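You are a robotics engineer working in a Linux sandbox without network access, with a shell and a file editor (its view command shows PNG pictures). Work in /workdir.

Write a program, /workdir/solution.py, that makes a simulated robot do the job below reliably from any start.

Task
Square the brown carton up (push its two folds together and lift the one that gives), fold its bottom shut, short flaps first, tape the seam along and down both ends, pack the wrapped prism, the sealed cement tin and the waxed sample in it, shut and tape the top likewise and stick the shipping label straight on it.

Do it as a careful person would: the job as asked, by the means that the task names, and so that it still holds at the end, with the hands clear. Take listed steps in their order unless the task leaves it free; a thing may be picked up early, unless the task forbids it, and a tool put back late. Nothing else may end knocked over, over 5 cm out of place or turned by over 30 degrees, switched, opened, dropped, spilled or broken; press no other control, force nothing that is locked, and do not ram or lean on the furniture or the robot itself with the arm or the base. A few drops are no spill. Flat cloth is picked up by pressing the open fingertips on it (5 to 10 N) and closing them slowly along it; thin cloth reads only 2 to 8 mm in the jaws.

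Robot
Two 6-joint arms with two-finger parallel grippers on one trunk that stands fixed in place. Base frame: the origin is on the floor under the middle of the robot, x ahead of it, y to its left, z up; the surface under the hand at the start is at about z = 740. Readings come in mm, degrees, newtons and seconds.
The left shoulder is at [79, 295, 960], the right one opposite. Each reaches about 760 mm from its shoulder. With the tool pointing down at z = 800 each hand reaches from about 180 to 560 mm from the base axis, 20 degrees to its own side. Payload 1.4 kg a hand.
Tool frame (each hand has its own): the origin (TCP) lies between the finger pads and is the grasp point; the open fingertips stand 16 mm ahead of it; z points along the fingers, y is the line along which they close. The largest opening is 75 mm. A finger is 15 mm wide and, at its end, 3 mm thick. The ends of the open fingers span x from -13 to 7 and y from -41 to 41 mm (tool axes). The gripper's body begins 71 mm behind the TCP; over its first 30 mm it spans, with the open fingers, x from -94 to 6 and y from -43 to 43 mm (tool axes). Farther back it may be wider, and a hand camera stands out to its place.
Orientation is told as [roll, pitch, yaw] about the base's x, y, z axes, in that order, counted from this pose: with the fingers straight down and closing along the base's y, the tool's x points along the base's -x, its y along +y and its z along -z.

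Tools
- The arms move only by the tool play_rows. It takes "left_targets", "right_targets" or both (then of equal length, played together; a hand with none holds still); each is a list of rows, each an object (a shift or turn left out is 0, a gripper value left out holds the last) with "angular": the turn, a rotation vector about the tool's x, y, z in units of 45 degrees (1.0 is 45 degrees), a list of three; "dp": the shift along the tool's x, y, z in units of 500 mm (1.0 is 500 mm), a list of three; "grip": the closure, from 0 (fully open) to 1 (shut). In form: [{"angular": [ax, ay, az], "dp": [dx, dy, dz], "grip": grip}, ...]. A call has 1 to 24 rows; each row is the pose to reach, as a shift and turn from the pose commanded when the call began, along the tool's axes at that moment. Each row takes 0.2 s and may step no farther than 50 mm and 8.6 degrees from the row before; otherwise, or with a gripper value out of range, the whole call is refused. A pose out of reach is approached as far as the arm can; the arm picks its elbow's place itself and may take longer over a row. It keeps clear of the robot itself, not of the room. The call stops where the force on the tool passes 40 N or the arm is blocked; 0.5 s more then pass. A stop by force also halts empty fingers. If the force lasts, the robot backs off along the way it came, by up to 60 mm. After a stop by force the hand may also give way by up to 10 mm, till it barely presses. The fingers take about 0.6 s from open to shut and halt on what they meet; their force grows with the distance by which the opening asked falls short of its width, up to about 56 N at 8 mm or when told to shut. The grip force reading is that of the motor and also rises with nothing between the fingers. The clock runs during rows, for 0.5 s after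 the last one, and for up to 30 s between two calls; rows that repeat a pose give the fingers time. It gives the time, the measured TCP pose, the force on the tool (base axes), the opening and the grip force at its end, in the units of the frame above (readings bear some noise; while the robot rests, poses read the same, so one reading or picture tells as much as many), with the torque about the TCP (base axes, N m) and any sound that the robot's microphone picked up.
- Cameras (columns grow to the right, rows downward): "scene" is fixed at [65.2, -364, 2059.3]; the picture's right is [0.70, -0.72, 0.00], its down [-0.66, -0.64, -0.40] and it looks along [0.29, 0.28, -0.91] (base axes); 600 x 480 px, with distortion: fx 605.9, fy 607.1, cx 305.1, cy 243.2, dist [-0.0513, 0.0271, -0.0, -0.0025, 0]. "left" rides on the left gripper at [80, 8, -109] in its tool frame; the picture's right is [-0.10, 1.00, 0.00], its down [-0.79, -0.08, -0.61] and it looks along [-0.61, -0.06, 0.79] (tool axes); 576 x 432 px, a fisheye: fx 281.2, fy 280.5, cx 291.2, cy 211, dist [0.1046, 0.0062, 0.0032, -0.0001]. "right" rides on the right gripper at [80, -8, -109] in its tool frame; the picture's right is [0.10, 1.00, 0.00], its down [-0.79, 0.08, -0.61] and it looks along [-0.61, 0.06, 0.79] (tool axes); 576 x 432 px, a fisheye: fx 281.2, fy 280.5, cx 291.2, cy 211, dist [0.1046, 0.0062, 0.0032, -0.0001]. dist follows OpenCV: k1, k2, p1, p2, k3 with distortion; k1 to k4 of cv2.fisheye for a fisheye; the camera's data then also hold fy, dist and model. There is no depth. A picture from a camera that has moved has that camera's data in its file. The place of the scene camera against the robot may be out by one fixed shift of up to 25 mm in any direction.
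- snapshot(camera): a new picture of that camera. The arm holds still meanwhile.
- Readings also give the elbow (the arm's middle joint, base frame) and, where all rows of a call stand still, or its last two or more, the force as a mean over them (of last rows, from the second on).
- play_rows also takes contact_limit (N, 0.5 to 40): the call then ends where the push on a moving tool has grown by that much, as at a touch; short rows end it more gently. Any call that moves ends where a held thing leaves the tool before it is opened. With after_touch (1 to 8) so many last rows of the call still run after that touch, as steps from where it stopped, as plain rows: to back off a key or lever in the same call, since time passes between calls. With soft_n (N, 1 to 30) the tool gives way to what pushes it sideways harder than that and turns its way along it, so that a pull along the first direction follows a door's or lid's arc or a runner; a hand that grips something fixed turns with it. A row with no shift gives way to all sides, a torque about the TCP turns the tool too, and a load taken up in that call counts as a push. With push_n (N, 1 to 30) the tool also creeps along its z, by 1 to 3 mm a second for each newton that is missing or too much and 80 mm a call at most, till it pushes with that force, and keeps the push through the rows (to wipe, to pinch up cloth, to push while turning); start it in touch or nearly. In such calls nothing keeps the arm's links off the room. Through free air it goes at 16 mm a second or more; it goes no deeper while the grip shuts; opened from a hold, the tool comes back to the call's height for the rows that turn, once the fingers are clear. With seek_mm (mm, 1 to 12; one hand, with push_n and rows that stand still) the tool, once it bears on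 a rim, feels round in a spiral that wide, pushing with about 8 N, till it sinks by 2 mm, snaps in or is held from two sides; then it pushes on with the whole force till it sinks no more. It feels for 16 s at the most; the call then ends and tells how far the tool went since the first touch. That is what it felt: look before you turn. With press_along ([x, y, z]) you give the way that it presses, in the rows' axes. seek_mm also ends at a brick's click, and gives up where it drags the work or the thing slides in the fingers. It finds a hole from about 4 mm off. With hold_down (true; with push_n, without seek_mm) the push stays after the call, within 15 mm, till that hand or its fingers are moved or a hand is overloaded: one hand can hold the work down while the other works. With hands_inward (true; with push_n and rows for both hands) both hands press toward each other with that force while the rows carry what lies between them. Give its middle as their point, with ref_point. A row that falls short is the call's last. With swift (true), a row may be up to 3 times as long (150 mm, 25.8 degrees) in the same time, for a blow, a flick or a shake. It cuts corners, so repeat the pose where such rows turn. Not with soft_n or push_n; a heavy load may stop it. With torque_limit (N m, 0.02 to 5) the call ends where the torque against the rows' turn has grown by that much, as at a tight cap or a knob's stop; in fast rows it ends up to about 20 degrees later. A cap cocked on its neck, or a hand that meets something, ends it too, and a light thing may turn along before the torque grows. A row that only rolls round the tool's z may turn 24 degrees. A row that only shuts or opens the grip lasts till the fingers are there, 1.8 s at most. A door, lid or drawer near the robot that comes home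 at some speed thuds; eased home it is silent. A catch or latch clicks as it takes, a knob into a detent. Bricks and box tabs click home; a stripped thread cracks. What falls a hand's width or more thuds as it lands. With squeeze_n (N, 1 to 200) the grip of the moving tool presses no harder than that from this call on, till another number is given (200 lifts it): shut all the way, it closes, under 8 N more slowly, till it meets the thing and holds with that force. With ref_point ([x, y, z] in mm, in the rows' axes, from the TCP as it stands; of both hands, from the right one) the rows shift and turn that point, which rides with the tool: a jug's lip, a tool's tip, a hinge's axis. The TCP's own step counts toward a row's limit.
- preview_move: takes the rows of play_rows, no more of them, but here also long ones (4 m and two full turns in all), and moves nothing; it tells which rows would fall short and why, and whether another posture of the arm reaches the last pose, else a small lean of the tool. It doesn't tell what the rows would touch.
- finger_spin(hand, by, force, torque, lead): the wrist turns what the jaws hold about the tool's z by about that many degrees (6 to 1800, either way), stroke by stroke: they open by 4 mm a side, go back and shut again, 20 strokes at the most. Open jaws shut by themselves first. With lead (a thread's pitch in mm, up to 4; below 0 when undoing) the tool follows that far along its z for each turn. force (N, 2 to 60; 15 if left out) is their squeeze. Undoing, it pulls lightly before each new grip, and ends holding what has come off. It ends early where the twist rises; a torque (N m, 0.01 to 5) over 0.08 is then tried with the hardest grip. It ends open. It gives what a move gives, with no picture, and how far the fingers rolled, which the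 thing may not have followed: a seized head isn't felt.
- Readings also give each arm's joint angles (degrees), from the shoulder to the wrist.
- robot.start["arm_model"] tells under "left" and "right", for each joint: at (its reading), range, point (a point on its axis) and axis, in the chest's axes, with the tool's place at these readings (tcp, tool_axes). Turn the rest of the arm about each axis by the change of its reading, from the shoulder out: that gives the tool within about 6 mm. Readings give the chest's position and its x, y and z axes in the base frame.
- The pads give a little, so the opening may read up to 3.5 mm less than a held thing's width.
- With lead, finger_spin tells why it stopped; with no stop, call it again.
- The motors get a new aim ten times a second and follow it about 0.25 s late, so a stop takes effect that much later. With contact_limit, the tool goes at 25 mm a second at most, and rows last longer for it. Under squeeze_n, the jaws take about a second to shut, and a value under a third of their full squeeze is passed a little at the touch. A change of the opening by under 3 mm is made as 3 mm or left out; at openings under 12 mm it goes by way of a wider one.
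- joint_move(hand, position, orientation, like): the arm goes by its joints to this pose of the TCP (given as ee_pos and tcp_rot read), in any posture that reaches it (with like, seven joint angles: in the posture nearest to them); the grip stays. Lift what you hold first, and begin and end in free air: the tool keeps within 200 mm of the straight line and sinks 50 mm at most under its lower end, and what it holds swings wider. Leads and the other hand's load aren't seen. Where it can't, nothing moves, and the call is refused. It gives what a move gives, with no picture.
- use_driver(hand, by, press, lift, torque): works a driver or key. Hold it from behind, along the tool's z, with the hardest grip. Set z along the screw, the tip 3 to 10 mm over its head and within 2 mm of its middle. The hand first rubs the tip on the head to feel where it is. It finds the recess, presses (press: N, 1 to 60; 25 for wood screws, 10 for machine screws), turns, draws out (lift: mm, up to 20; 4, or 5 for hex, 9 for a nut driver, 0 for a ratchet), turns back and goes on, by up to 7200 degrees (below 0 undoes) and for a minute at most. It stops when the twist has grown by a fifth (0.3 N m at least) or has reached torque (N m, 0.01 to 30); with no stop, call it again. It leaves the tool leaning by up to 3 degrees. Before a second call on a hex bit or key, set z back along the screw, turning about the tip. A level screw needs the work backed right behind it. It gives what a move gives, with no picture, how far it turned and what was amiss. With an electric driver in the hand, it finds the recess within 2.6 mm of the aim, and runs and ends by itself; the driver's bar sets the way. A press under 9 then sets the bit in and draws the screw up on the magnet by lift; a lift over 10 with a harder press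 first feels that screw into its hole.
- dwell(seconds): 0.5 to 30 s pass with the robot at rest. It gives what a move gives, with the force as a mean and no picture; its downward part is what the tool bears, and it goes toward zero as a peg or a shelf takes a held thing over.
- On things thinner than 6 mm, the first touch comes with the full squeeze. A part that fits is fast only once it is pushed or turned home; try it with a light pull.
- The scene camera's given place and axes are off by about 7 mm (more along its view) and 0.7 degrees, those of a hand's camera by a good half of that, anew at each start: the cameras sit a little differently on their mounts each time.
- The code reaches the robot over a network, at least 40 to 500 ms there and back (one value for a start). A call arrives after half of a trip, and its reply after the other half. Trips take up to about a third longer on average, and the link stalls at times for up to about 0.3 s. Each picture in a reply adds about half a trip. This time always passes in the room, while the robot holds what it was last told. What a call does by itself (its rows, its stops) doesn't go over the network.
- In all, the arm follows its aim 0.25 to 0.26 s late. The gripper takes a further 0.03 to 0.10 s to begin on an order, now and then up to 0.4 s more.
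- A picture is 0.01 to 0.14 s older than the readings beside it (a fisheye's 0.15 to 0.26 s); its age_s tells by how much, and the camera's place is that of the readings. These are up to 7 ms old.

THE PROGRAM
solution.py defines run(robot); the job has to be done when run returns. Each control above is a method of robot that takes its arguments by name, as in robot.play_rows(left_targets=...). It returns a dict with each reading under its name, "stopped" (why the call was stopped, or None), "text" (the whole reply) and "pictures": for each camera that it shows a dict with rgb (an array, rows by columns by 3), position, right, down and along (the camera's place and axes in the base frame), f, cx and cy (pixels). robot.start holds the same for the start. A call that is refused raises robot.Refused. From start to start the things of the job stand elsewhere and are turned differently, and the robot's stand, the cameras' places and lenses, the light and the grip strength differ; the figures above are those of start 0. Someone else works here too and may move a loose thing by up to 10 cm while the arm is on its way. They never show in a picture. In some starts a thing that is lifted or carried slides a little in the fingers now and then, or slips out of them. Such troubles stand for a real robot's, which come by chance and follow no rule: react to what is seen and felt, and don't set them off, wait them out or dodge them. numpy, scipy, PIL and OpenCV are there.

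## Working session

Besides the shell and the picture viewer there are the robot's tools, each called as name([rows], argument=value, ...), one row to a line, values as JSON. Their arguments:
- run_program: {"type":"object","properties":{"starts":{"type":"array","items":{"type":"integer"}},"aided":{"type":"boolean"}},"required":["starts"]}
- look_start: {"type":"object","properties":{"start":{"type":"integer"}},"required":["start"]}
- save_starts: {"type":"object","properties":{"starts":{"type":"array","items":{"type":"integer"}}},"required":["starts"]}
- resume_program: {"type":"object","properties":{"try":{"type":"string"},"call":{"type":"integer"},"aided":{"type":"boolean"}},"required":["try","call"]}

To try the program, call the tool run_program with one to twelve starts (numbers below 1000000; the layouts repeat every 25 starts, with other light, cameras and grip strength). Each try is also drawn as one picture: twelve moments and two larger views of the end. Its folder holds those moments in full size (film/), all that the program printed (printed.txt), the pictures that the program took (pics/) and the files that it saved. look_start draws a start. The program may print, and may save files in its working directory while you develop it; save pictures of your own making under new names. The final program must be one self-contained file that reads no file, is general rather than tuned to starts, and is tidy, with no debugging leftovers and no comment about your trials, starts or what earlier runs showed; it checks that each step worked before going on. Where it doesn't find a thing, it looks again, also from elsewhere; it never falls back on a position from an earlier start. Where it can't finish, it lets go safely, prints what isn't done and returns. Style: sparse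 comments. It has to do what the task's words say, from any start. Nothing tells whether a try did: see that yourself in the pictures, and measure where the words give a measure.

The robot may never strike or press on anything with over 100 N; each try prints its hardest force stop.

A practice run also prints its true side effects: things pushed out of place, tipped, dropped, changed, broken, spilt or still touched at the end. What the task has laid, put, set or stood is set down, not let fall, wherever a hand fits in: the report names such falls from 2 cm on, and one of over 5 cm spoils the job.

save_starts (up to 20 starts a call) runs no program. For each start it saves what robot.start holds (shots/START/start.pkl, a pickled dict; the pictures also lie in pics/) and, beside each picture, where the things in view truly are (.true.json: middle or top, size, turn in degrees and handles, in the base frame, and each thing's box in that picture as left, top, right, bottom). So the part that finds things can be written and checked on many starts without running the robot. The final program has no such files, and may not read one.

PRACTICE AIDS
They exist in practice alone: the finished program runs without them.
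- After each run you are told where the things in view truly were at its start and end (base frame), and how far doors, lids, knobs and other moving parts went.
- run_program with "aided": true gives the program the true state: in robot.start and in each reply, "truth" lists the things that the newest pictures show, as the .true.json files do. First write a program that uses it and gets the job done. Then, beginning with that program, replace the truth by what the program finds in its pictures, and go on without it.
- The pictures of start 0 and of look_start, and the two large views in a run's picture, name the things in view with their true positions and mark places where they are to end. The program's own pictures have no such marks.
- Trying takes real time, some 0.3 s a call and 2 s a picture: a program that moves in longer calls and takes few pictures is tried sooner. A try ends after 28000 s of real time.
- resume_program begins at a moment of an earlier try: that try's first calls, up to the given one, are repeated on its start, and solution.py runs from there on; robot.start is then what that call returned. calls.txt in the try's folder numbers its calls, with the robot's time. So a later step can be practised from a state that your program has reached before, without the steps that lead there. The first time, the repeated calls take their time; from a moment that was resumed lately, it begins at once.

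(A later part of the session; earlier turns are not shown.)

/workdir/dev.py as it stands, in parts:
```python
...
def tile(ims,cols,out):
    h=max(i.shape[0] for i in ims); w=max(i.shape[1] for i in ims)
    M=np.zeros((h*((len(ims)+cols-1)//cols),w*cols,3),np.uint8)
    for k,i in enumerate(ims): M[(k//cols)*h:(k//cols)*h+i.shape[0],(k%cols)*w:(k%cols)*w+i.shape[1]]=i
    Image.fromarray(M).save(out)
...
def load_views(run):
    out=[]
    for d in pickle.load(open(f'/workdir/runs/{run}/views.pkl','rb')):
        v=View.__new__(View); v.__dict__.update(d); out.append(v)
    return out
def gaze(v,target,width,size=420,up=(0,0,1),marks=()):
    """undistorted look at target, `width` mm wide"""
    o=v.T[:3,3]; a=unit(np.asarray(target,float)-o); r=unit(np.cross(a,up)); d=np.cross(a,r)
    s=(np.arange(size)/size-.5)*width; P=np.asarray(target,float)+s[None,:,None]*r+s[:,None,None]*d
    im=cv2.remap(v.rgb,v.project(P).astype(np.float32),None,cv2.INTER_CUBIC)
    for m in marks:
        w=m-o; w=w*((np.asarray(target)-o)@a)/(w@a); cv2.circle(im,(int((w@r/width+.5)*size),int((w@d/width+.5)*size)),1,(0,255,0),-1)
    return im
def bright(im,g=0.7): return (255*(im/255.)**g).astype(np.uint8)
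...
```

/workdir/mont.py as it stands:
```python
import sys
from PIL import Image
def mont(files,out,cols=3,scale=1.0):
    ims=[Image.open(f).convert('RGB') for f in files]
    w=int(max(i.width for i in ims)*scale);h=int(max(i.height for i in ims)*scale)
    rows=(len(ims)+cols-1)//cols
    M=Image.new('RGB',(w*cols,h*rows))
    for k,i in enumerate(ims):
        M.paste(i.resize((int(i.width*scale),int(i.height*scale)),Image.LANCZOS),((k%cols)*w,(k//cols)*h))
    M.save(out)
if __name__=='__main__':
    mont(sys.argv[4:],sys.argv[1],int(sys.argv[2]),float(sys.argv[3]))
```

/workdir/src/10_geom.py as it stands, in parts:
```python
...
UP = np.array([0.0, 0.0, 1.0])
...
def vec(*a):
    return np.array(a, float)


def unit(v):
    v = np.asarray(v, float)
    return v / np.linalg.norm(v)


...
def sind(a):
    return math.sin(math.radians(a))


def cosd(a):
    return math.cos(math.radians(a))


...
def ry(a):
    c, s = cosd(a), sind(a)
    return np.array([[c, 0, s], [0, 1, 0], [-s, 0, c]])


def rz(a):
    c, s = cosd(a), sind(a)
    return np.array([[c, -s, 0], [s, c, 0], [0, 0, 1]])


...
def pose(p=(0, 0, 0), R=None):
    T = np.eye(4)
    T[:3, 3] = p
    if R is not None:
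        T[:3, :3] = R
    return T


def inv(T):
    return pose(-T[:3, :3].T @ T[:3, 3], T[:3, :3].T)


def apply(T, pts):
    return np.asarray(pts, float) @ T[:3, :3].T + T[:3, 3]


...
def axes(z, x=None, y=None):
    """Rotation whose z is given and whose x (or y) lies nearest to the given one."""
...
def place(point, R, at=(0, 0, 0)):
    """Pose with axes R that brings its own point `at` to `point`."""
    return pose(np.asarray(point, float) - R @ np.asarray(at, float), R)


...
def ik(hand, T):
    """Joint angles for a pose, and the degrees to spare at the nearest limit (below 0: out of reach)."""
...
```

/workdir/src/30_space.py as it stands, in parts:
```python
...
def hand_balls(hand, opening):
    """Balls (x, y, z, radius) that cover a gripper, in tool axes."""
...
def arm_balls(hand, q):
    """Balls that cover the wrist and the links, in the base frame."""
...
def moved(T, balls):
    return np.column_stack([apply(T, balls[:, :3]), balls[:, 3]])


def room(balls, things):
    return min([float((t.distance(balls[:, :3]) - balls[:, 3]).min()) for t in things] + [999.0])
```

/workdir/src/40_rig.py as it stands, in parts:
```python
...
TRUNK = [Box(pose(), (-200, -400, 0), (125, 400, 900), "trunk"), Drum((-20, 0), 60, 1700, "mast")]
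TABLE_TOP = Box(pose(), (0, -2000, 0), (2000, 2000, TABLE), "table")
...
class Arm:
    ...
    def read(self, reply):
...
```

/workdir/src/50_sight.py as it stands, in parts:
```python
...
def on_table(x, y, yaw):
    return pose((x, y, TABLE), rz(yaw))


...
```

```bash
cd /workdir; cat runs/019_start3/log.txt | cut -c1-200; cp runs/019_start3/mark_cal.json exp/m3_cal.json
python3 -c "
exec(open('dev.py').read())
V=load_views('019_start3')[13:]; G=on_table(538,-411,20)
for v in V: print(apply(inv(G),v.T[:3,3]).round())
def tg(v):
    o=apply(inv(G),v.T[:3,3]); a=G[:3,:3].T@v.T[:3,:3]@v.mount[:3,:3].T@unit((-.35,.04,.93)); return apply(G,o+a*(30-o[2])/a[2])
tile([bright(gaze(v,tg(v),130 if apply(inv(G),tg(v))[0]>80 else 260,380,up=UP+.2*G[:3,1]*(i<2))) for i,v in enumerate(V)],4,'v/a.png')"
```

```text
3 t5 l [ 300 430 1001] e[-0.3 0.4 0.6]/0.5 F[-2 -2 -1] o75.0 g0 | r [ 300 -431 1001] e[-0.3 -0.7 0.8]/0.5 F[-1 0 -1] o75.0 g0 
4 snap scene Kb=0 Kt=0 Kw=178 [462.0, -30.0, 742.0] -95.0 0
res 0.47917243400039194 [array([-0. ,  0.1, -0.3,  2.1,  0.4,  0.9, -1. ,  1. , -1.2,  0.3, -0. ,  0.1,  0.5, -0.5,  2.6, -0.3,  0. , -0.1]), array([-0.3,  0.3,  0.9, -3.1, -0.2,  2.9,  0.2,  1.8, -0.
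MARK cal 33
{'name': 'red tape gun', 'centre': [538.0, -411.0, 769.0], 'size': [307.0, 125.0, 58.0], 'yaw': 20.0, 'tilt': 0, 'foot_top_z': [740.0, 798.0], 'handles': [[457.0, -460.0, 769.0]]}
no view [  0.   0. 160.]
no view [-44.5 122.2  80. ]
no view [   6.9 -135.8   80. ]
no view [  6.8  98.3 110. ]
no view [  32.5 -147.8   80. ]
[ 16.  -1. 250.]
[-75. 188. 168.]
[-152.   96.  188.]
```

View /workdir/v/a.png

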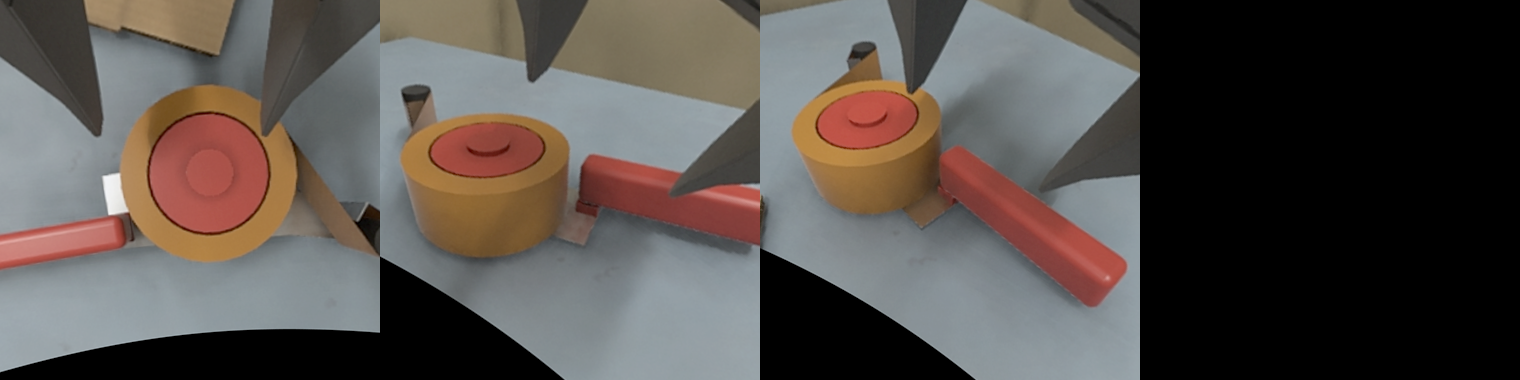

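```bash
cd /workdir; cat > exp/k1.py <<'EOF'
exec(open('/workdir/dev.py').read())
ROLLER=vec(234,-32,0)
def gunpose(S,x,z,psi):
    R=np.column_stack([(-cosd(psi),0,-sind(psi)),(-sind(psi),0,cosd(psi)),(0,1,0)])
    return S@place((x,0,z),R,ROLLER)
def grasp(x,tilt,rev): return pose((x,0,0),ry(-tilt)@axes(-UP,x=(1 if rev else -1,0,0)))
KEY=[(-122,-45,95),(-110,12,90),(0,12,70),(110,12,35),(122,-50,20)]
for name,Gs in (('nat',[(20,t,0) for t in(0,30,55)]),('rev',[(52,t,1) for t in(-20,0,20,40)])):
  for g in Gs:
    out=[]
    for c in ((470,-80),(400,-200),(540,-280),(560,-50)):
        ok=[]
        for az in range(0,360,10):
            good=True
            for z in(917,847):
                for k in KEY:
                    T=gunpose(pose((*c,z),rz(az)),*k)@grasp(*g); q,sp=ik('right',T)
                    if sp<4 or room(np.vstack([moved(T,hand_balls('right',24)),arm_balls('right',q)[:-3]]),TRUNK+[TABLE_TOP])<5: good=False
            if good: ok.append(az)
        out.append(f"{ok[0]}..{ok[-1]}({len(ok)})" if ok else '-')
    print(name,g,out)
EOF
python3 exp/k1.py
```

```text
nat (20, 0, 0) ['-', '-', '-', '-']
nat (20, 30, 0) ['-', '-', '-', '-']
nat (20, 55, 0) ['-', '-', '-', '-']
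rev (52, -20, 1) ['-', '-', '-', '-']
rev (52, 0, 1) ['90..110(3)', '90..90(1)', '70..100(4)', '110..130(3)']
rev (52, 20, 1) ['110..110(1)', '90..100(2)', '80..120(5)', '110..130(3)']
rev (52, 40, 1) ['120..130(2)', '-', '100..100(1)', '-']
```

```bash
cd /workdir && ls && wc -l src/*.py exp/*.py && cat mk.sh show.sh
```

```text
__pycache__
crop.py
dev.py
exp
mk.sh
mont.py
pics
runs
shots
show.sh
solution.py
src
start0
v
  188 src/10_geom.py
   66 src/20_cam.py
   79 src/30_space.py
  341 src/40_rig.py
  166 src/50_sight.py
   45 exp/ba.py
   31 exp/ba2.py
   29 exp/ba3.py
   26 exp/ba4.py
   13 exp/ba5.py
    5 exp/ba6.py
    6 exp/ba7.py
   17 exp/e1.py
   24 exp/e2.py
   31 exp/e3.py
   16 exp/e4.py
   23 exp/e5.py
    7 exp/e6.py
   15 exp/e7.py
    5 exp/e8.py
   38 exp/fing.py
    8 exp/fing2.py
   18 exp/fr.py
   21 exp/k1.py
   81 exp/lib.py
  108 exp/lib0.py
   15 exp/map.py
   53 exp/pnp.py
   17 exp/t_cal.py
 1492 total
#!/bin/bash
# mk.sh experiment.py [mark.json] -> solution.py (dev build)
cd /workdir
cat src/[1-8]*.py exp/lib.py > solution.py
[ -n "$2" ] && python3 -c "import json,sys;print('SAVED='+repr(json.load(open('$2'))))" >> solution.py
cat $1 >> solution.py; python3 -m py_compile solution.py
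#!/bin/bash
# show.sh [cols] [scale] : montage of the latest run's pictures + log
R=$(ls -d /workdir/runs/* | sort -V | tail -1); echo $R
cut -c1-${W:-230} $R/log.txt | tail -${N:-60}
F=$(ls $R/pics/*.png | grep -v /000_ | grep "${G:-png}" | tail -${K:-12})
[ -n "$F" ] && python3 /workdir/mont.py /workdir/v/a.png ${1:-4} ${2:-0.7} $F
```

```bash
cd /workdir && cat src/10_geom.py src/20_cam.py src/30_space.py
```

```text
import functools
import math

import cv2
import numpy as np
from scipy.optimize import least_squares
from scipy.spatial.transform import Rotation

HANDS = ("left", "right")
SIDE = {"left": -1.0, "right": 1.0}
TABLE = 740.0
UP = np.array([0.0, 0.0, 1.0])
DOWN_AXES = np.diag([-1.0, 1.0, -1.0])
LEVEL_AXES = np.array([[0.0, 0, 1], [0, 1, 0], [-1, 0, 0]])
JOINT_LOW = np.array([-148.0, -88, 15, -88, 2, -118])
JOINT_HIGH = np.array([173.0, 118, 175, 88, 178, 118])
UPPER_ARM, FOREARM, FORE_BEND = 264.0, math.hypot(245, 60), math.degrees(math.atan2(60, 245))
WRIST_LINK = 74.0
TCP_FROM_WRIST = np.array([44.0, 0.0, 166.3])


def vec(*a):
    return np.array(a, float)


def unit(v):
    v = np.asarray(v, float)
    return v / np.linalg.norm(v)


def norm(v):
    return float(np.linalg.norm(v))


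def sind(a):
    return math.sin(math.radians(a))


def cosd(a):
    return math.cos(math.radians(a))


def atan2d(y, x):
    return math.degrees(math.atan2(y, x))


def wrap(a, period=360.0):
    return (a + period / 2) % period - period / 2


def rx(a):
    c, s = cosd(a), sind(a)
    return np.array([[1, 0, 0], [0, c, -s], [0, s, c]])


def ry(a):
    c, s = cosd(a), sind(a)
    return np.array([[c, 0, s], [0, 1, 0], [-s, 0, c]])


def rz(a):
    c, s = cosd(a), sind(a)
    return np.array([[c, -s, 0], [s, c, 0], [0, 0, 1]])


def rotvec(r):
    return cv2.Rodrigues(np.radians(np.asarray(r, float)))[0]


def rotlog(R):
    return Rotation.from_matrix(R).as_rotvec(degrees=True)


def pose(p=(0, 0, 0), R=None):
    T = np.eye(4)
    T[:3, 3] = p
    if R is not None:
        T[:3, :3] = R
    return T


def inv(T):
    return pose(-T[:3, :3].T @ T[:3, 3], T[:3, :3].T)


def apply(T, pts):
    return np.asarray(pts, float) @ T[:3, :3].T + T[:3, 3]


def shifted(T, d):
    return pose(T[:3, 3] + d, T[:3, :3])


def turned(T, R, about):
    about = np.asarray(about, float)
    return pose(about + R @ (T[:3, 3] - about), R @ T[:3, :3])


def axes(z, x=None, y=None):
    """Rotation whose z is given and whose x (or y) lies nearest to the given one."""
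    z = unit(z)
    if x is None:
        x = np.cross(y, z)
    x = unit(np.asarray(x, float) - z * np.dot(x, z))
    return np.column_stack([x, np.cross(z, x), z])


def place(point, R, at=(0, 0, 0)):
    """Pose with axes R that brings its own point `at` to `point`."""
    return pose(np.asarray(point, float) - R @ np.asarray(at, float), R)


def blend(A, B, t):
    R = A[:3, :3] @ rotvec(t * rotlog(A[:3, :3].T @ B[:3, :3]))
    return pose(A[:3, 3] + t * (B[:3, 3] - A[:3, 3]), R)


def gap(A, B):
    return norm(A[:3, 3] - B[:3, 3]), norm(rotlog(A[:3, :3].T @ B[:3, :3]))


def arm_base(hand):
    return vec(60, -300 * SIDE[hand], 960)


def arm_chain(hand, q):
    """Shoulder, elbow, wrist pitch point, wrist centre and the TCP's pose."""
    s = SIDE[hand]
    Y = rz(s * q[0])
    shoulder = arm_base(hand) + Y @ vec(20, 0, 0)
    elbow = shoulder + Y @ ry(q[1]) @ vec(0, 0, UPPER_ARM)
    pitch = elbow + Y @ ry(q[1] + q[2] - 90) @ vec(245, 0, 60)
    P = Y @ ry(q[1] + q[2] + q[3] - 90)
    wrist = pitch + P[:, 0] * WRIST_LINK
    R = P @ rz(-s * (q[4] - 90)) @ rx(s * q[5]) @ LEVEL_AXES
    return shoulder, elbow, pitch, wrist, pose(wrist + R @ TCP_FROM_WRIST, R)


def fk(hand, q):
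    return arm_chain(hand, q)[4]


def ik(hand, T):
    """Joint angles for a pose, and the degrees to spare at the nearest limit (below 0: out of reach)."""
    s = SIDE[hand]
    R = T[:3, :3]
    w = T[:3, 3] - R @ TCP_FROM_WRIST - arm_base(hand)
    yaw = atan2d(w[1], w[0])
    M = rz(-yaw) @ R @ LEVEL_AXES.T
    swing = math.degrees(math.asin(max(-1.0, min(1.0, M[1, 0]))))
    pitch = wrap(atan2d(-M[2, 0], M[0, 0]) - 45) + 45
    roll = atan2d(-M[1, 2], M[1, 1])
    r = math.hypot(w[0], w[1]) - 20 - WRIST_LINK * cosd(pitch)
    z = w[2] + WRIST_LINK * sind(pitch)
    d = math.hypot(r, z)
    c = (d * d - UPPER_ARM ** 2 - FOREARM ** 2) / (2 * UPPER_ARM * FOREARM)
    bend = math.degrees(math.acos(max(-1.0, min(1.0, c))))
    lean = atan2d(r, z) - atan2d(FOREARM * sind(bend), UPPER_ARM + FOREARM * cosd(bend))
    elbow = bend + FORE_BEND
    q = vec(s * yaw, lean, elbow, pitch + 90 - lean - elbow, 90 - s * swing, s * roll)
    spare = min((q - JOINT_LOW).min(), (JOINT_HIGH - q).min())
    if c > 1:
        spare = min(spare, UPPER_ARM + FOREARM - d - 1)
    return q, spare


def read_pose(reply, hand):
    r = reply[hand + "_tcp_rot"]
    return pose(reply[hand + "_ee_pos"], rz(r[2]) @ ry(r[1]) @ rx(r[0]) @ DOWN_AXES)


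def read_joints(reply, hand):
    return np.delete(np.array(reply[hand + "_joint angles"], float), 2)


def told_angles(R):
    return Rotation.from_matrix(R @ DOWN_AXES).as_euler("xyz", degrees=True)


def jacobian(hand, q):
    """Motion of the TCP (m, rad) for a radian of each joint."""
    shoulder, elbow, pitch, wrist, T = arm_chain(hand, q)
    s = SIDE[hand]
    across = rz(s * q[0])[:, 1]
    over = np.cross(wrist - pitch, across) / WRIST_LINK
    points = np.array([arm_base(hand), shoulder, elbow, pitch, wrist, wrist])
    turns = np.array([s * UP, across, across, across, -s * over, s * T[:3, 2]])
    return np.vstack([np.cross(turns, T[:3, 3] - points).T / 1000, turns.T])


class View:
    """One picture with its camera."""

    def __init__(self, pic):
        self.rgb = np.ascontiguousarray(pic["rgb"])
        R = np.column_stack([pic["right"], pic["down"], pic["along"]])
        self.told = pose(pic["position"], Rotation.from_matrix(R).as_matrix())
        self.T = self.told.copy()
        self.f = vec(pic["f"], pic.get("fy", pic["f"]))
        self.c = vec(pic["cx"], pic["cy"])
        self.k = np.zeros(5)
        self.k[:len(pic.get("dist", []))] = pic.get("dist", [])
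        self.fisheye = pic.get("model") == "fisheye"
        self.h, self.w = self.rgb.shape[:2]

    def project(self, pts, T=None):
        T = self.T if T is None else T
        p = (np.asarray(pts, float) - T[:3, 3]) @ T[:3, :3]
        x, y, z = p[..., 0], p[..., 1], p[..., 2]
        k = self.k
        if self.fisheye:
            r = np.hypot(x, y) + 1e-9
            t = np.arctan2(r, z)
            t2 = t * t
            s = t * (1 + t2 * (k[0] + t2 * (k[1] + t2 * (k[2] + t2 * k[3])))) / r
            return np.stack([x * s, y * s], -1) * self.f + self.c
        z = np.maximum(z, 1.0)
        x, y = x / z, y / z
        r2 = np.minimum(x * x + y * y, 2.0)
        s = 1 + r2 * (k[0] + r2 * (k[1] + r2 * k[4]))
        u = x * s + 2 * k[2] * x * y + k[3] * (r2 + 2 * x * x)
        v = y * s + k[2] * (r2 + 2 * y * y) + 2 * k[3] * x * y
        return np.stack([u, v], -1) * self.f + self.c

    def rays(self, px):
        d = ((np.asarray(px, float) - self.c) / self.f).reshape(-1, 1, 2)
        if self.fisheye:
            d = d[:, 0]
            r = np.hypot(d[:, 0], d[:, 1]) + 1e-9
            t, k = r.copy(), self.k
            for _ in range(12):
                t2 = t * t
                t = 0.5 * t + 0.5 * r / (1 + t2 * (k[0] + t2 * (k[1] + t2 * (k[2] + t2 * k[3]))))
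            v = np.column_stack([d * (np.sin(t) / r)[:, None], np.cos(t)])
        else:
            v = np.column_stack([cv2.undistortPoints(d, np.eye(3), self.k)[:, 0], np.ones(len(d))])
            v /= np.linalg.norm(v, axis=1)[:, None]
        return (v @ self.T[:3, :3].T).reshape(np.shape(px)[:-1] + (3,))

    def on_level(self, px, z):
        v, o = self.rays(px), self.T[:3, 3]
        return o + v * ((z - o[2]) / np.minimum(v[..., 2], -1e-3))[..., None]

    def inside(self, px, margin=0):
        px = np.asarray(px)
        return ((px[..., 0] >= margin) & (px[..., 0] <= self.w - 1 - margin)
                & (px[..., 1] >= margin) & (px[..., 1] <= self.h - 1 - margin))

    def sample(self, px, image=None):
        px = np.asarray(px, np.float32)
        flat = px.reshape(-1, px.shape[-2], 2)
        image = self.rgb if image is None else image
        out = cv2.remap(image, flat, None, cv2.INTER_LINEAR)
        return out.reshape(px.shape[:-1] + image.shape[2:])


# Finger cross-sections in tool axes: z, x from, x to, thickness.
FINGER = [(16, -11, 5, 3), (6, -14, 7, 5), (-6, -19, 7, 9), (-20, -28, 8, 14), (-33, -41, 9, 20),
          (-45, -58, 11, 26), (-55, -80, 13, 33), (-66, -80, 14, 33)]
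TIP = vec(-3, 0, 16)
CAMERA_AT = {h: vec(80, -8 * SIDE[h], -109) for h in HANDS}


@functools.lru_cache(maxsize=None)
def hand_balls(hand, opening):
    """Balls (x, y, z, radius) that cover a gripper, in tool axes."""
    balls = []
    for z, x0, x1, thick in FINGER:
        for side in (-1, 1):
            for x in np.linspace(x0, x1, 2 + int((x1 - x0) / 25)):
                balls.append((x, side * opening / 2, z, 0))
                balls.append((x, side * (opening / 2 + thick * (1 if x > -50 else 0.5)), z, 0))
    balls += [(x, y, -76, 7) for x in (-87, -65, -44, -22, -1) for y in (-38, -13, 13, 38)]
    balls += [(-80, y, -95, 13) for y in (-12, 12)]
    balls += [(-44, 0, z, 31) for z in (-105, -125, -145, -166, -180)]
    balls += [(x, CAMERA_AT[hand][1], -120, 8) for x in (-5, 15, 35, 55)]
    balls.append((*(CAMERA_AT[hand] + vec(6, 0, -8)), 20))
    return np.array(balls, float)


def arm_balls(hand, q):
    """Balls that cover the wrist and the links, in the base frame."""
    shoulder, elbow, pitch, wrist, _ = arm_chain(hand, q)
    across = rz(SIDE[hand] * q[0])[:, 1]
    ahead = (wrist - pitch) / WRIST_LINK
    over = np.cross(ahead, across)
    balls = [(*(wrist + over * 45), 34), (*(wrist + over * 65), 32), (*(wrist + over * 45 - ahead * 35), 34)]
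    balls += [(*(pitch + across * s), 36) for s in (-14, 14)]
    crook = elbow + ry_about(across, q[1] + q[2] - 90) @ UP * 60
    balls += [(*(crook + (pitch - crook) * t), 34) for t in np.linspace(0, 0.86, 7)]
    balls += [(*(shoulder + (elbow - shoulder) * t), 44) for t in (0.5, 0.75, 1.0)]
    return np.array(balls)


def ry_about(axis, angle):
    return rotvec(axis * angle)


class Box:
    def __init__(self, T, low, high, name=""):
        low, high = np.asarray(low, float), np.asarray(high, float)
        self.R, self.mid, self.half = T[:3, :3], apply(T, (low + high) / 2), np.abs(high - low) / 2
        self.name = name

    def distance(self, pts):
        d = np.abs((pts - self.mid) @ self.R) - self.half
        return np.linalg.norm(np.maximum(d, 0), axis=-1) + np.minimum(d.max(-1), 0)


class Drum:
    def __init__(self, xy, radius, top, name=""):
        self.xy, self.radius, self.top, self.name = np.asarray(xy, float)[:2], radius, top, name

    def distance(self, pts):
        a = np.linalg.norm(pts[..., :2] - self.xy, axis=-1) - self.radius
        b = pts[..., 2] - self.top
        return np.hypot(np.maximum(a, 0), np.maximum(b, 0)) + np.minimum(np.maximum(a, b), 0)


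class Balls:
    def __init__(self, balls, name=""):
        self.balls, self.name = balls, name

    def distance(self, pts):
        return (np.linalg.norm(pts[..., None, :] - self.balls[:, :3], axis=-1) - self.balls[:, 3]).min(-1)


def moved(T, balls):
    return np.column_stack([apply(T, balls[:, :3]), balls[:, 3]])


def room(balls, things):
    return min([float((t.distance(balls[:, :3]) - balls[:, 3]).min()) for t in things] + [999.0])
```

```bash
cd /workdir && cat src/40_rig.py
```

```text
class Trouble(Exception):
    pass


# Per joint: how far friction holds it behind its command, its droop, its play (degrees), its stiffness (N m / rad).
FRICTION = vec(0.38, 1.05, 0.95, 1.28, 1.12, 0.87)
DROOP = vec(0, 0.22, 0.2, 0.05, 0, 0)
PLAY = vec(0.17, 0.06, 0.03, 0.05, 0.08, 0.08)
STIFFNESS = vec(80, 80, 80, 10, 10, 10)
USUAL_POSTURE = vec(5, 15, 95, 70, 90, 0)
TRUNK = [Box(pose(), (-200, -400, 0), (125, 400, 900), "trunk"), Drum((-20, 0), 60, 1700, "mast")]
TABLE_TOP = Box(pose(), (0, -2000, 0), (2000, 2000, TABLE), "table")


def friction(q):
    return FRICTION + vec(0, 0.9 * sind(q[1]), 0, 0, 0, 0)


def between(A, B, mm=30.0, deg=5.0):
    d, a = gap(A, B)
    n = max(1, math.ceil(max(d / mm, a / deg)))
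    return [blend(A, B, (k + 1) / n) for k in range(n)]


def through(poses, mm=30.0, deg=5.0):
    return [T for A, B in zip(poses, poses[1:]) for T in between(A, B, mm, deg)]


class Arm:
    """State of one arm. Poses are true ones; `error` (joint offsets, base, camera mount) maps readings to them."""

    def __init__(self, hand, reply):
        self.hand = hand
        self.set_error(np.zeros(18))
        self.lean = np.zeros(6)
        self.read(reply)
        self.command = self.q.copy()
        self.aim = self.q.copy()
        self.sure = False
        self.load = None
        self.weight = None

    def set_error(self, error):
        self.error = error
        base = arm_base(self.hand)
        drift = (fk(self.hand, USUAL_POSTURE + error[:6]) - fk(self.hand, USUAL_POSTURE))[:3, 3]
        self.base = pose(base - drift + error[6:9], rotvec(error[9:12])) @ pose(-base)
        self.unbase = inv(self.base)
        self.mount = pose(error[12:15], rotvec(error[15:18]))

    def read(self, reply):
        h = self.hand
        self.told = read_pose(reply, h)
        self.q = read_joints(reply, h)
        finer = ik(h, self.told)[0]
        if np.abs(finer - self.q).max() < 0.4:
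            self.q = finer
        self.force = np.array(reply.get(h + "_mean force", reply[h + "_force"]), float)
        self.moment = np.array(reply[h + "_moment"], float)
        self.opening = reply[h + "_opening"]

    def at(self, q):
        return self.base @ fk(self.hand, q + self.error[:6])

    def solve(self, T):
        q, spare = ik(self.hand, self.unbase @ T)
        q = q - self.error[:6]
        return q, min(spare if q[2] < 20 else 99, (q - JOINT_LOW).min(), (JOINT_HIGH - q).min())

    @property
    def now(self):
        return self.at(self.q - PLAY * self.lean)

    @property
    def goal(self):
        return self.at(self.aim)

    def balls(self, q=None, opening=None, load=True):
        q = self.q if q is None else q
        tool = hand_balls(self.hand, round(self.opening if opening is None else opening))
        if load and self.load is not None:
            tool = np.vstack([tool, self.load])
        return np.vstack([moved(self.at(q), tool), moved(self.base, arm_balls(self.hand, q + self.error[:6]))])

    def bulk(self, q=None, opening=None):
        """A coarse cover, as an obstacle for the other arm."""
        q = self.q if q is None else q
        half = (self.opening if opening is None else opening) / 2
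        fingers = np.array([(x, s * (half + y), z, r) for s in (-1, 1) for x, y, z, r in
                            ((-4, 0, 4, 13), (-10, 4, -20, 19), (-12, 12, -50, 27), (-50, 8, -55, 27))])
        rest = self.balls(q, opening)
        return Balls(np.vstack([moved(self.at(q), fingers), rest[rest[:, 3] > 0]]), self.hand + " arm")


class Rig:
    def __init__(self, robot):
        self.robot = robot
        self.arm = {h: Arm(h, robot.start) for h in HANDS}
        self.scene_error = pose()
        self.rng = np.random.default_rng(0)

    def call(self, name, **args):
        reply = getattr(self.robot, name)(**args)
        dev_reply(self, name, reply)  # dev
        if "left_ee_pos" in reply:
            for arm in self.arm.values():
                arm.read(reply)
        return reply

    def other(self, hand):
        return self.arm["left" if hand == "right" else "right"]

    def look(self, camera):
        view = View(self.call("snapshot", camera=camera)["pictures"][camera])
        view.camera = camera
        view.joints = {h: a.q - PLAY * a.lean for h, a in self.arm.items()}
        view.openings = {h: a.opening for h, a in self.arm.items()}
        if camera in HANDS:
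            view.mount = inv(self.arm[camera].told) @ view.told
        self.aim_view(view)
        dev_view(self, view)  # dev
        return view

    def aim_view(self, view):
        if view.camera in HANDS:
            arm = self.arm[view.camera]
            view.T = arm.at(view.joints[view.camera]) @ view.mount @ arm.mount
        else:
            view.T = view.told @ self.scene_error

    def resync(self, hand):
        """Makes the commanded pose known again; needs free air."""
        arm = self.arm[hand]
        if arm.sure:
            return
        q = np.clip(arm.q, JOINT_LOW + 1, JOINT_HIGH - 1)
        T = fk(hand, q)
        try:
            self.call("joint_move", hand=hand, position=T[:3, 3].tolist(),
                      orientation=told_angles(T[:3, :3]).tolist(), like=np.insert(q, 2, 0).tolist())
        except self.robot.Refused as why:
            log("resync refused", why); DEV["n"] += 1  # dev
            return
        arm.command, arm.aim, arm.lean, arm.sure = q, arm.q.copy(), np.zeros(6), True

    def commands(self, arm, joints, pushes, lean):
        """Commands that lead the joints by their friction and by the give under load."""
        out, last = [], arm.aim
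        for q, push in zip(joints, pushes):
            lean = np.clip(lean + (q - last) / 0.15, -1, 1)
            last = q
            wrench = np.zeros(6)
            wrench[:len(push)] = push
            if arm.weight is not None:
                lift = UP * arm.weight[0]
                wrench += np.r_[lift, np.cross(fk(arm.hand, q)[:3, :3] @ arm.weight[1] / 1000, lift)]
            give = np.degrees(jacobian(arm.hand, q).T @ wrench / STIFFNESS) if wrench.any() else 0.0
            out.append((np.clip(q + lean * friction(q) - DROOP + give, JOINT_LOW + 0.5, JOINT_HIGH - 0.5), q, lean))
        return out

    def run(self, paths, grip=None, push=None, rest=1, **options):
        """Plays poses (or joint angles) for one or both hands. Returns why it stopped, or None."""
        count = max(len(p) for p in paths.values()) + rest

        def padded(items):
            return list(items) + [items[-1]] * (count - len(items))

        plans, grips = {}, {}
        for h, path in paths.items():
            arm = self.arm[h]
            joints = [p if np.ndim(p) == 1 else arm.solve(p)[0] for p in path]
            dev_reach(arm, path)  # dev
            force = (push or {}).get(h, np.zeros(3))
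            plans[h] = self.commands(arm, padded(joints), padded(force if isinstance(force, list) else [force]), arm.lean)
            value = (grip or {}).get(h)
            grips[h] = padded(value if isinstance(value, list) else [value])
        steps, last = [], {h: self.arm[h].command for h in paths}
        for k in range(count):
            gaps = [gap(fk(h, last[h]), fk(h, plans[h][k][0])) for h in paths]
            n = max(1, math.ceil(max(max(d / 46, a / 7.9) for d, a in gaps)))
            for i in range(1, n + 1):
                steps.append({h: (last[h] + (plans[h][k][0] - last[h]) * i / n, *plans[h][k][1:], grips[h][k])
                              for h in paths})
            last = {h: plans[h][k][0] for h in paths}
        size = math.ceil(len(steps) / math.ceil(len(steps) / 24))
        for first in range(0, len(steps), size):
            stopped = self.play(steps[first:first + size], options)
            if stopped:
                return stopped
        return None

    def play(self, steps, options):
        args = {}
        for h in steps[0]:
            origin, rows = inv(fk(h, self.arm[h].command)), []
            for step in steps:
                D = origin @ fk(h, step[h][0])
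                rows.append({"dp": (D[:3, 3] / 500).tolist(), "angular": (rotlog(D[:3, :3]) / 45).tolist()})
                if step[h][3] is not None:
                    rows[-1]["grip"] = float(step[h][3])
            args[h + "_targets"] = rows
        reply = self.call("play_rows", **args, **options)
        for h in steps[0]:
            arm = self.arm[h]
            if reply["stopped"]:
                track = [arm.command] + [step[h][0] for step in steps]
                track = [a + (b - a) * t for a, b in zip(track, track[1:]) for t in np.linspace(0, 1, 9)]
                arm.command = min(track, key=lambda q: norm(fk(h, q)[:3, 3] - arm.told[:3, 3]))
                arm.aim, arm.lean, arm.sure = arm.q.copy(), np.zeros(6), False
            else:
                arm.command, arm.aim, arm.lean = steps[-1][h][:3]
        dev_moved(self, list(steps[0]), reply)  # dev
        return reply["stopped"]

    def go(self, hand, *poses, mm=30.0, deg=5.0, grip=None, push=None, **options):
        path = through([self.arm[hand].goal, *poses], mm, deg)
        return self.run({hand: path}, {hand: grip}, None if push is None else {hand: push}, **options)

    def go_both(self, left, right, mm=30.0, deg=5.0, **options):
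        ends = {"left": left, "right": right}
        n = max(len(between(self.arm[h].goal, ends[h], mm, deg)) for h in HANDS)
        return self.run({h: [blend(self.arm[h].goal, ends[h], (k + 1) / n) for k in range(n)] for h in HANDS}, **options)

    def trim(self, *hands, within=3.5, tries=2):
        """Nudges the joints that friction has left off their aim."""
        for _ in range(tries):
            step = {}
            for arm in (self.arm[h] for h in hands):
                if gap(arm.now, arm.goal)[0] > within:
                    miss, lead = arm.aim - arm.q + PLAY * arm.lean, arm.command - arm.q
                    way, off = np.sign(miss), np.abs(miss) > np.where(miss * arm.lean > 0, 0.1, 0.35)
                    command = arm.q + miss + way * np.maximum(way * lead, 0.85 * friction(arm.q) - way * DROOP)
                    step[arm.hand] = (np.where(off, command, arm.command), arm.aim, np.where(off, way, arm.lean), None)
            if not step:
                return
            self.play([step] * 2, {})

    def grip(self, hand, opening, squeeze=None, push=None):
        options = {} if squeeze is None else {"squeeze_n": squeeze}
        return self.run({hand: [self.arm[hand].aim]}, {hand: 1 - opening / 75}, push and {hand: vec(*push)}, 2, **options)

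    def plan(self, hand, end, things, margin=20.0, opening=None):
        """A way for the joints from the present aim to `end` that keeps clear of the things."""
        arm = self.arm[hand]
        things = list(things) + TRUNK + [TABLE_TOP, self.other(hand).bulk()]
        ends = [arm.aim, end]

        def rooms(q):
            balls = arm.balls(q, opening)
            return np.array([room(balls, [t]) for t in things])

        tips = [arm.at(q) for q in ends]
        slack = [np.minimum(rooms(q) - 1.5, margin) for q in ends]

        def free(q):
            T = arm.at(q)
            need = np.full(len(things), margin)
            for tip, near in zip(tips, slack):
                need = np.minimum(need, near + 0.25 * norm(T[:3, 3] - tip[:3, 3]))
            return self.unfolded(hand, q) and (rooms(q) >= need).all()

        def clear(a, b):
            n = math.ceil(reach_of(b - a) / 14)
            order = sorted(range(1, n + 1), key=lambda k: -(k & -k))
            return all(free(a + (b - a) * k / n) for k in order)

        if clear(*ends):
            return ends
        trees = [[(ends[0], None)], [(ends[1], None)]]
        low = np.maximum(np.minimum(*ends) - vec(30, 45, 40, 45, 35, 35), JOINT_LOW + 3)
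        high = np.minimum(np.maximum(*ends) + vec(25, 15, 35, 35, 35, 35), JOINT_HIGH - 3)

        def grow(tree, target, limit):
            node = min(tree, key=lambda n: reach_of(n[0] - target))
            for _ in range(limit):
                far = reach_of(target - node[0])
                q = target if far < 60 else node[0] + (target - node[0]) * 60 / far
                if not clear(node[0], q):
                    break
                node = (q, node)
                tree.append(node)
                if far < 60:
                    return node, True
            return node, False

        for turn in range(900):
            side = turn % 2
            target = self.rng.uniform(low, high)
            if turn < 8:
                T = tips[side]
                target, spare = arm.solve(shifted(T, [UP * 90, -T[:3, 2] * 90, UP * 160, UP * 70 - T[:3, 2] * 110][turn // 2]))
                if spare < 1:
                    continue
            a, _ = grow(trees[side], target, 4)
            b, met = grow(trees[1 - side], a[0], 40)
            if met:
                break
        else:
            return None
        halves = []
        for node in ((a, b) if side == 0 else (b, a)):
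            halves.append([])
            while node is not None:
                halves[-1].append(node[0])
                node = node[1]
        way = halves[0][::-1] + halves[1][1:]
        for _ in range(40):
            i, j = sorted(self.rng.integers(0, len(way), 2))
            if j > i + 1 and clear(way[i], way[j]):
                way[i + 1:j] = []
        return way

    @staticmethod
    def unfolded(hand, q):
        """Whether the hand and its camera stay clear of their own arm."""
        shoulder, elbow, pitch, _, T = arm_chain(hand, q)
        links = np.array([a + (b - a) * t for a, b in ((shoulder - UP * 60, elbow), (elbow, pitch)) for t in (0, 0.2, 0.4, 0.6, 0.8)])
        ends = apply(T, [CAMERA_AT[hand], TIP])
        return np.linalg.norm(links[:, None] - ends, axis=-1).min() > 105

    def travel(self, hand, target, things, margin=20.0, opening=None, speed=1.0, rest=1):
        arm = self.arm[hand]
        end = target if np.ndim(target) == 1 else arm.solve(target)[0]
        widest = max(arm.opening, opening or 0)
        way = self.plan(hand, end, things, margin, widest) or self.plan(hand, end, things, margin / 3, widest)
        if way is None:
            raise Trouble(f"no free way for the {hand} hand")
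        path = []
        for a, b in zip(way, way[1:]):
            d, turn = np.sum([gap(fk(hand, a + (b - a) * t), fk(hand, a + (b - a) * (t + 0.25))) for t in (0, 0.25, 0.5, 0.75)], 0)
            n = max(1, math.ceil(max(d / 40, turn / 7, np.abs(b - a).max() / 8) / speed))
            path += [a + (b - a) * (k + 1) / n for k in range(n)] + [b]
        grip = None if opening is None else {hand: 1 - opening / 75}
        return self.run({hand: path[:-1]}, grip, rest=rest)


def reach_of(dq):
    """Roughly how far (mm) a change of the joints moves the hand."""
    return norm(dq * vec(9, 9, 7, 4.5, 3.3, 2.2))
```

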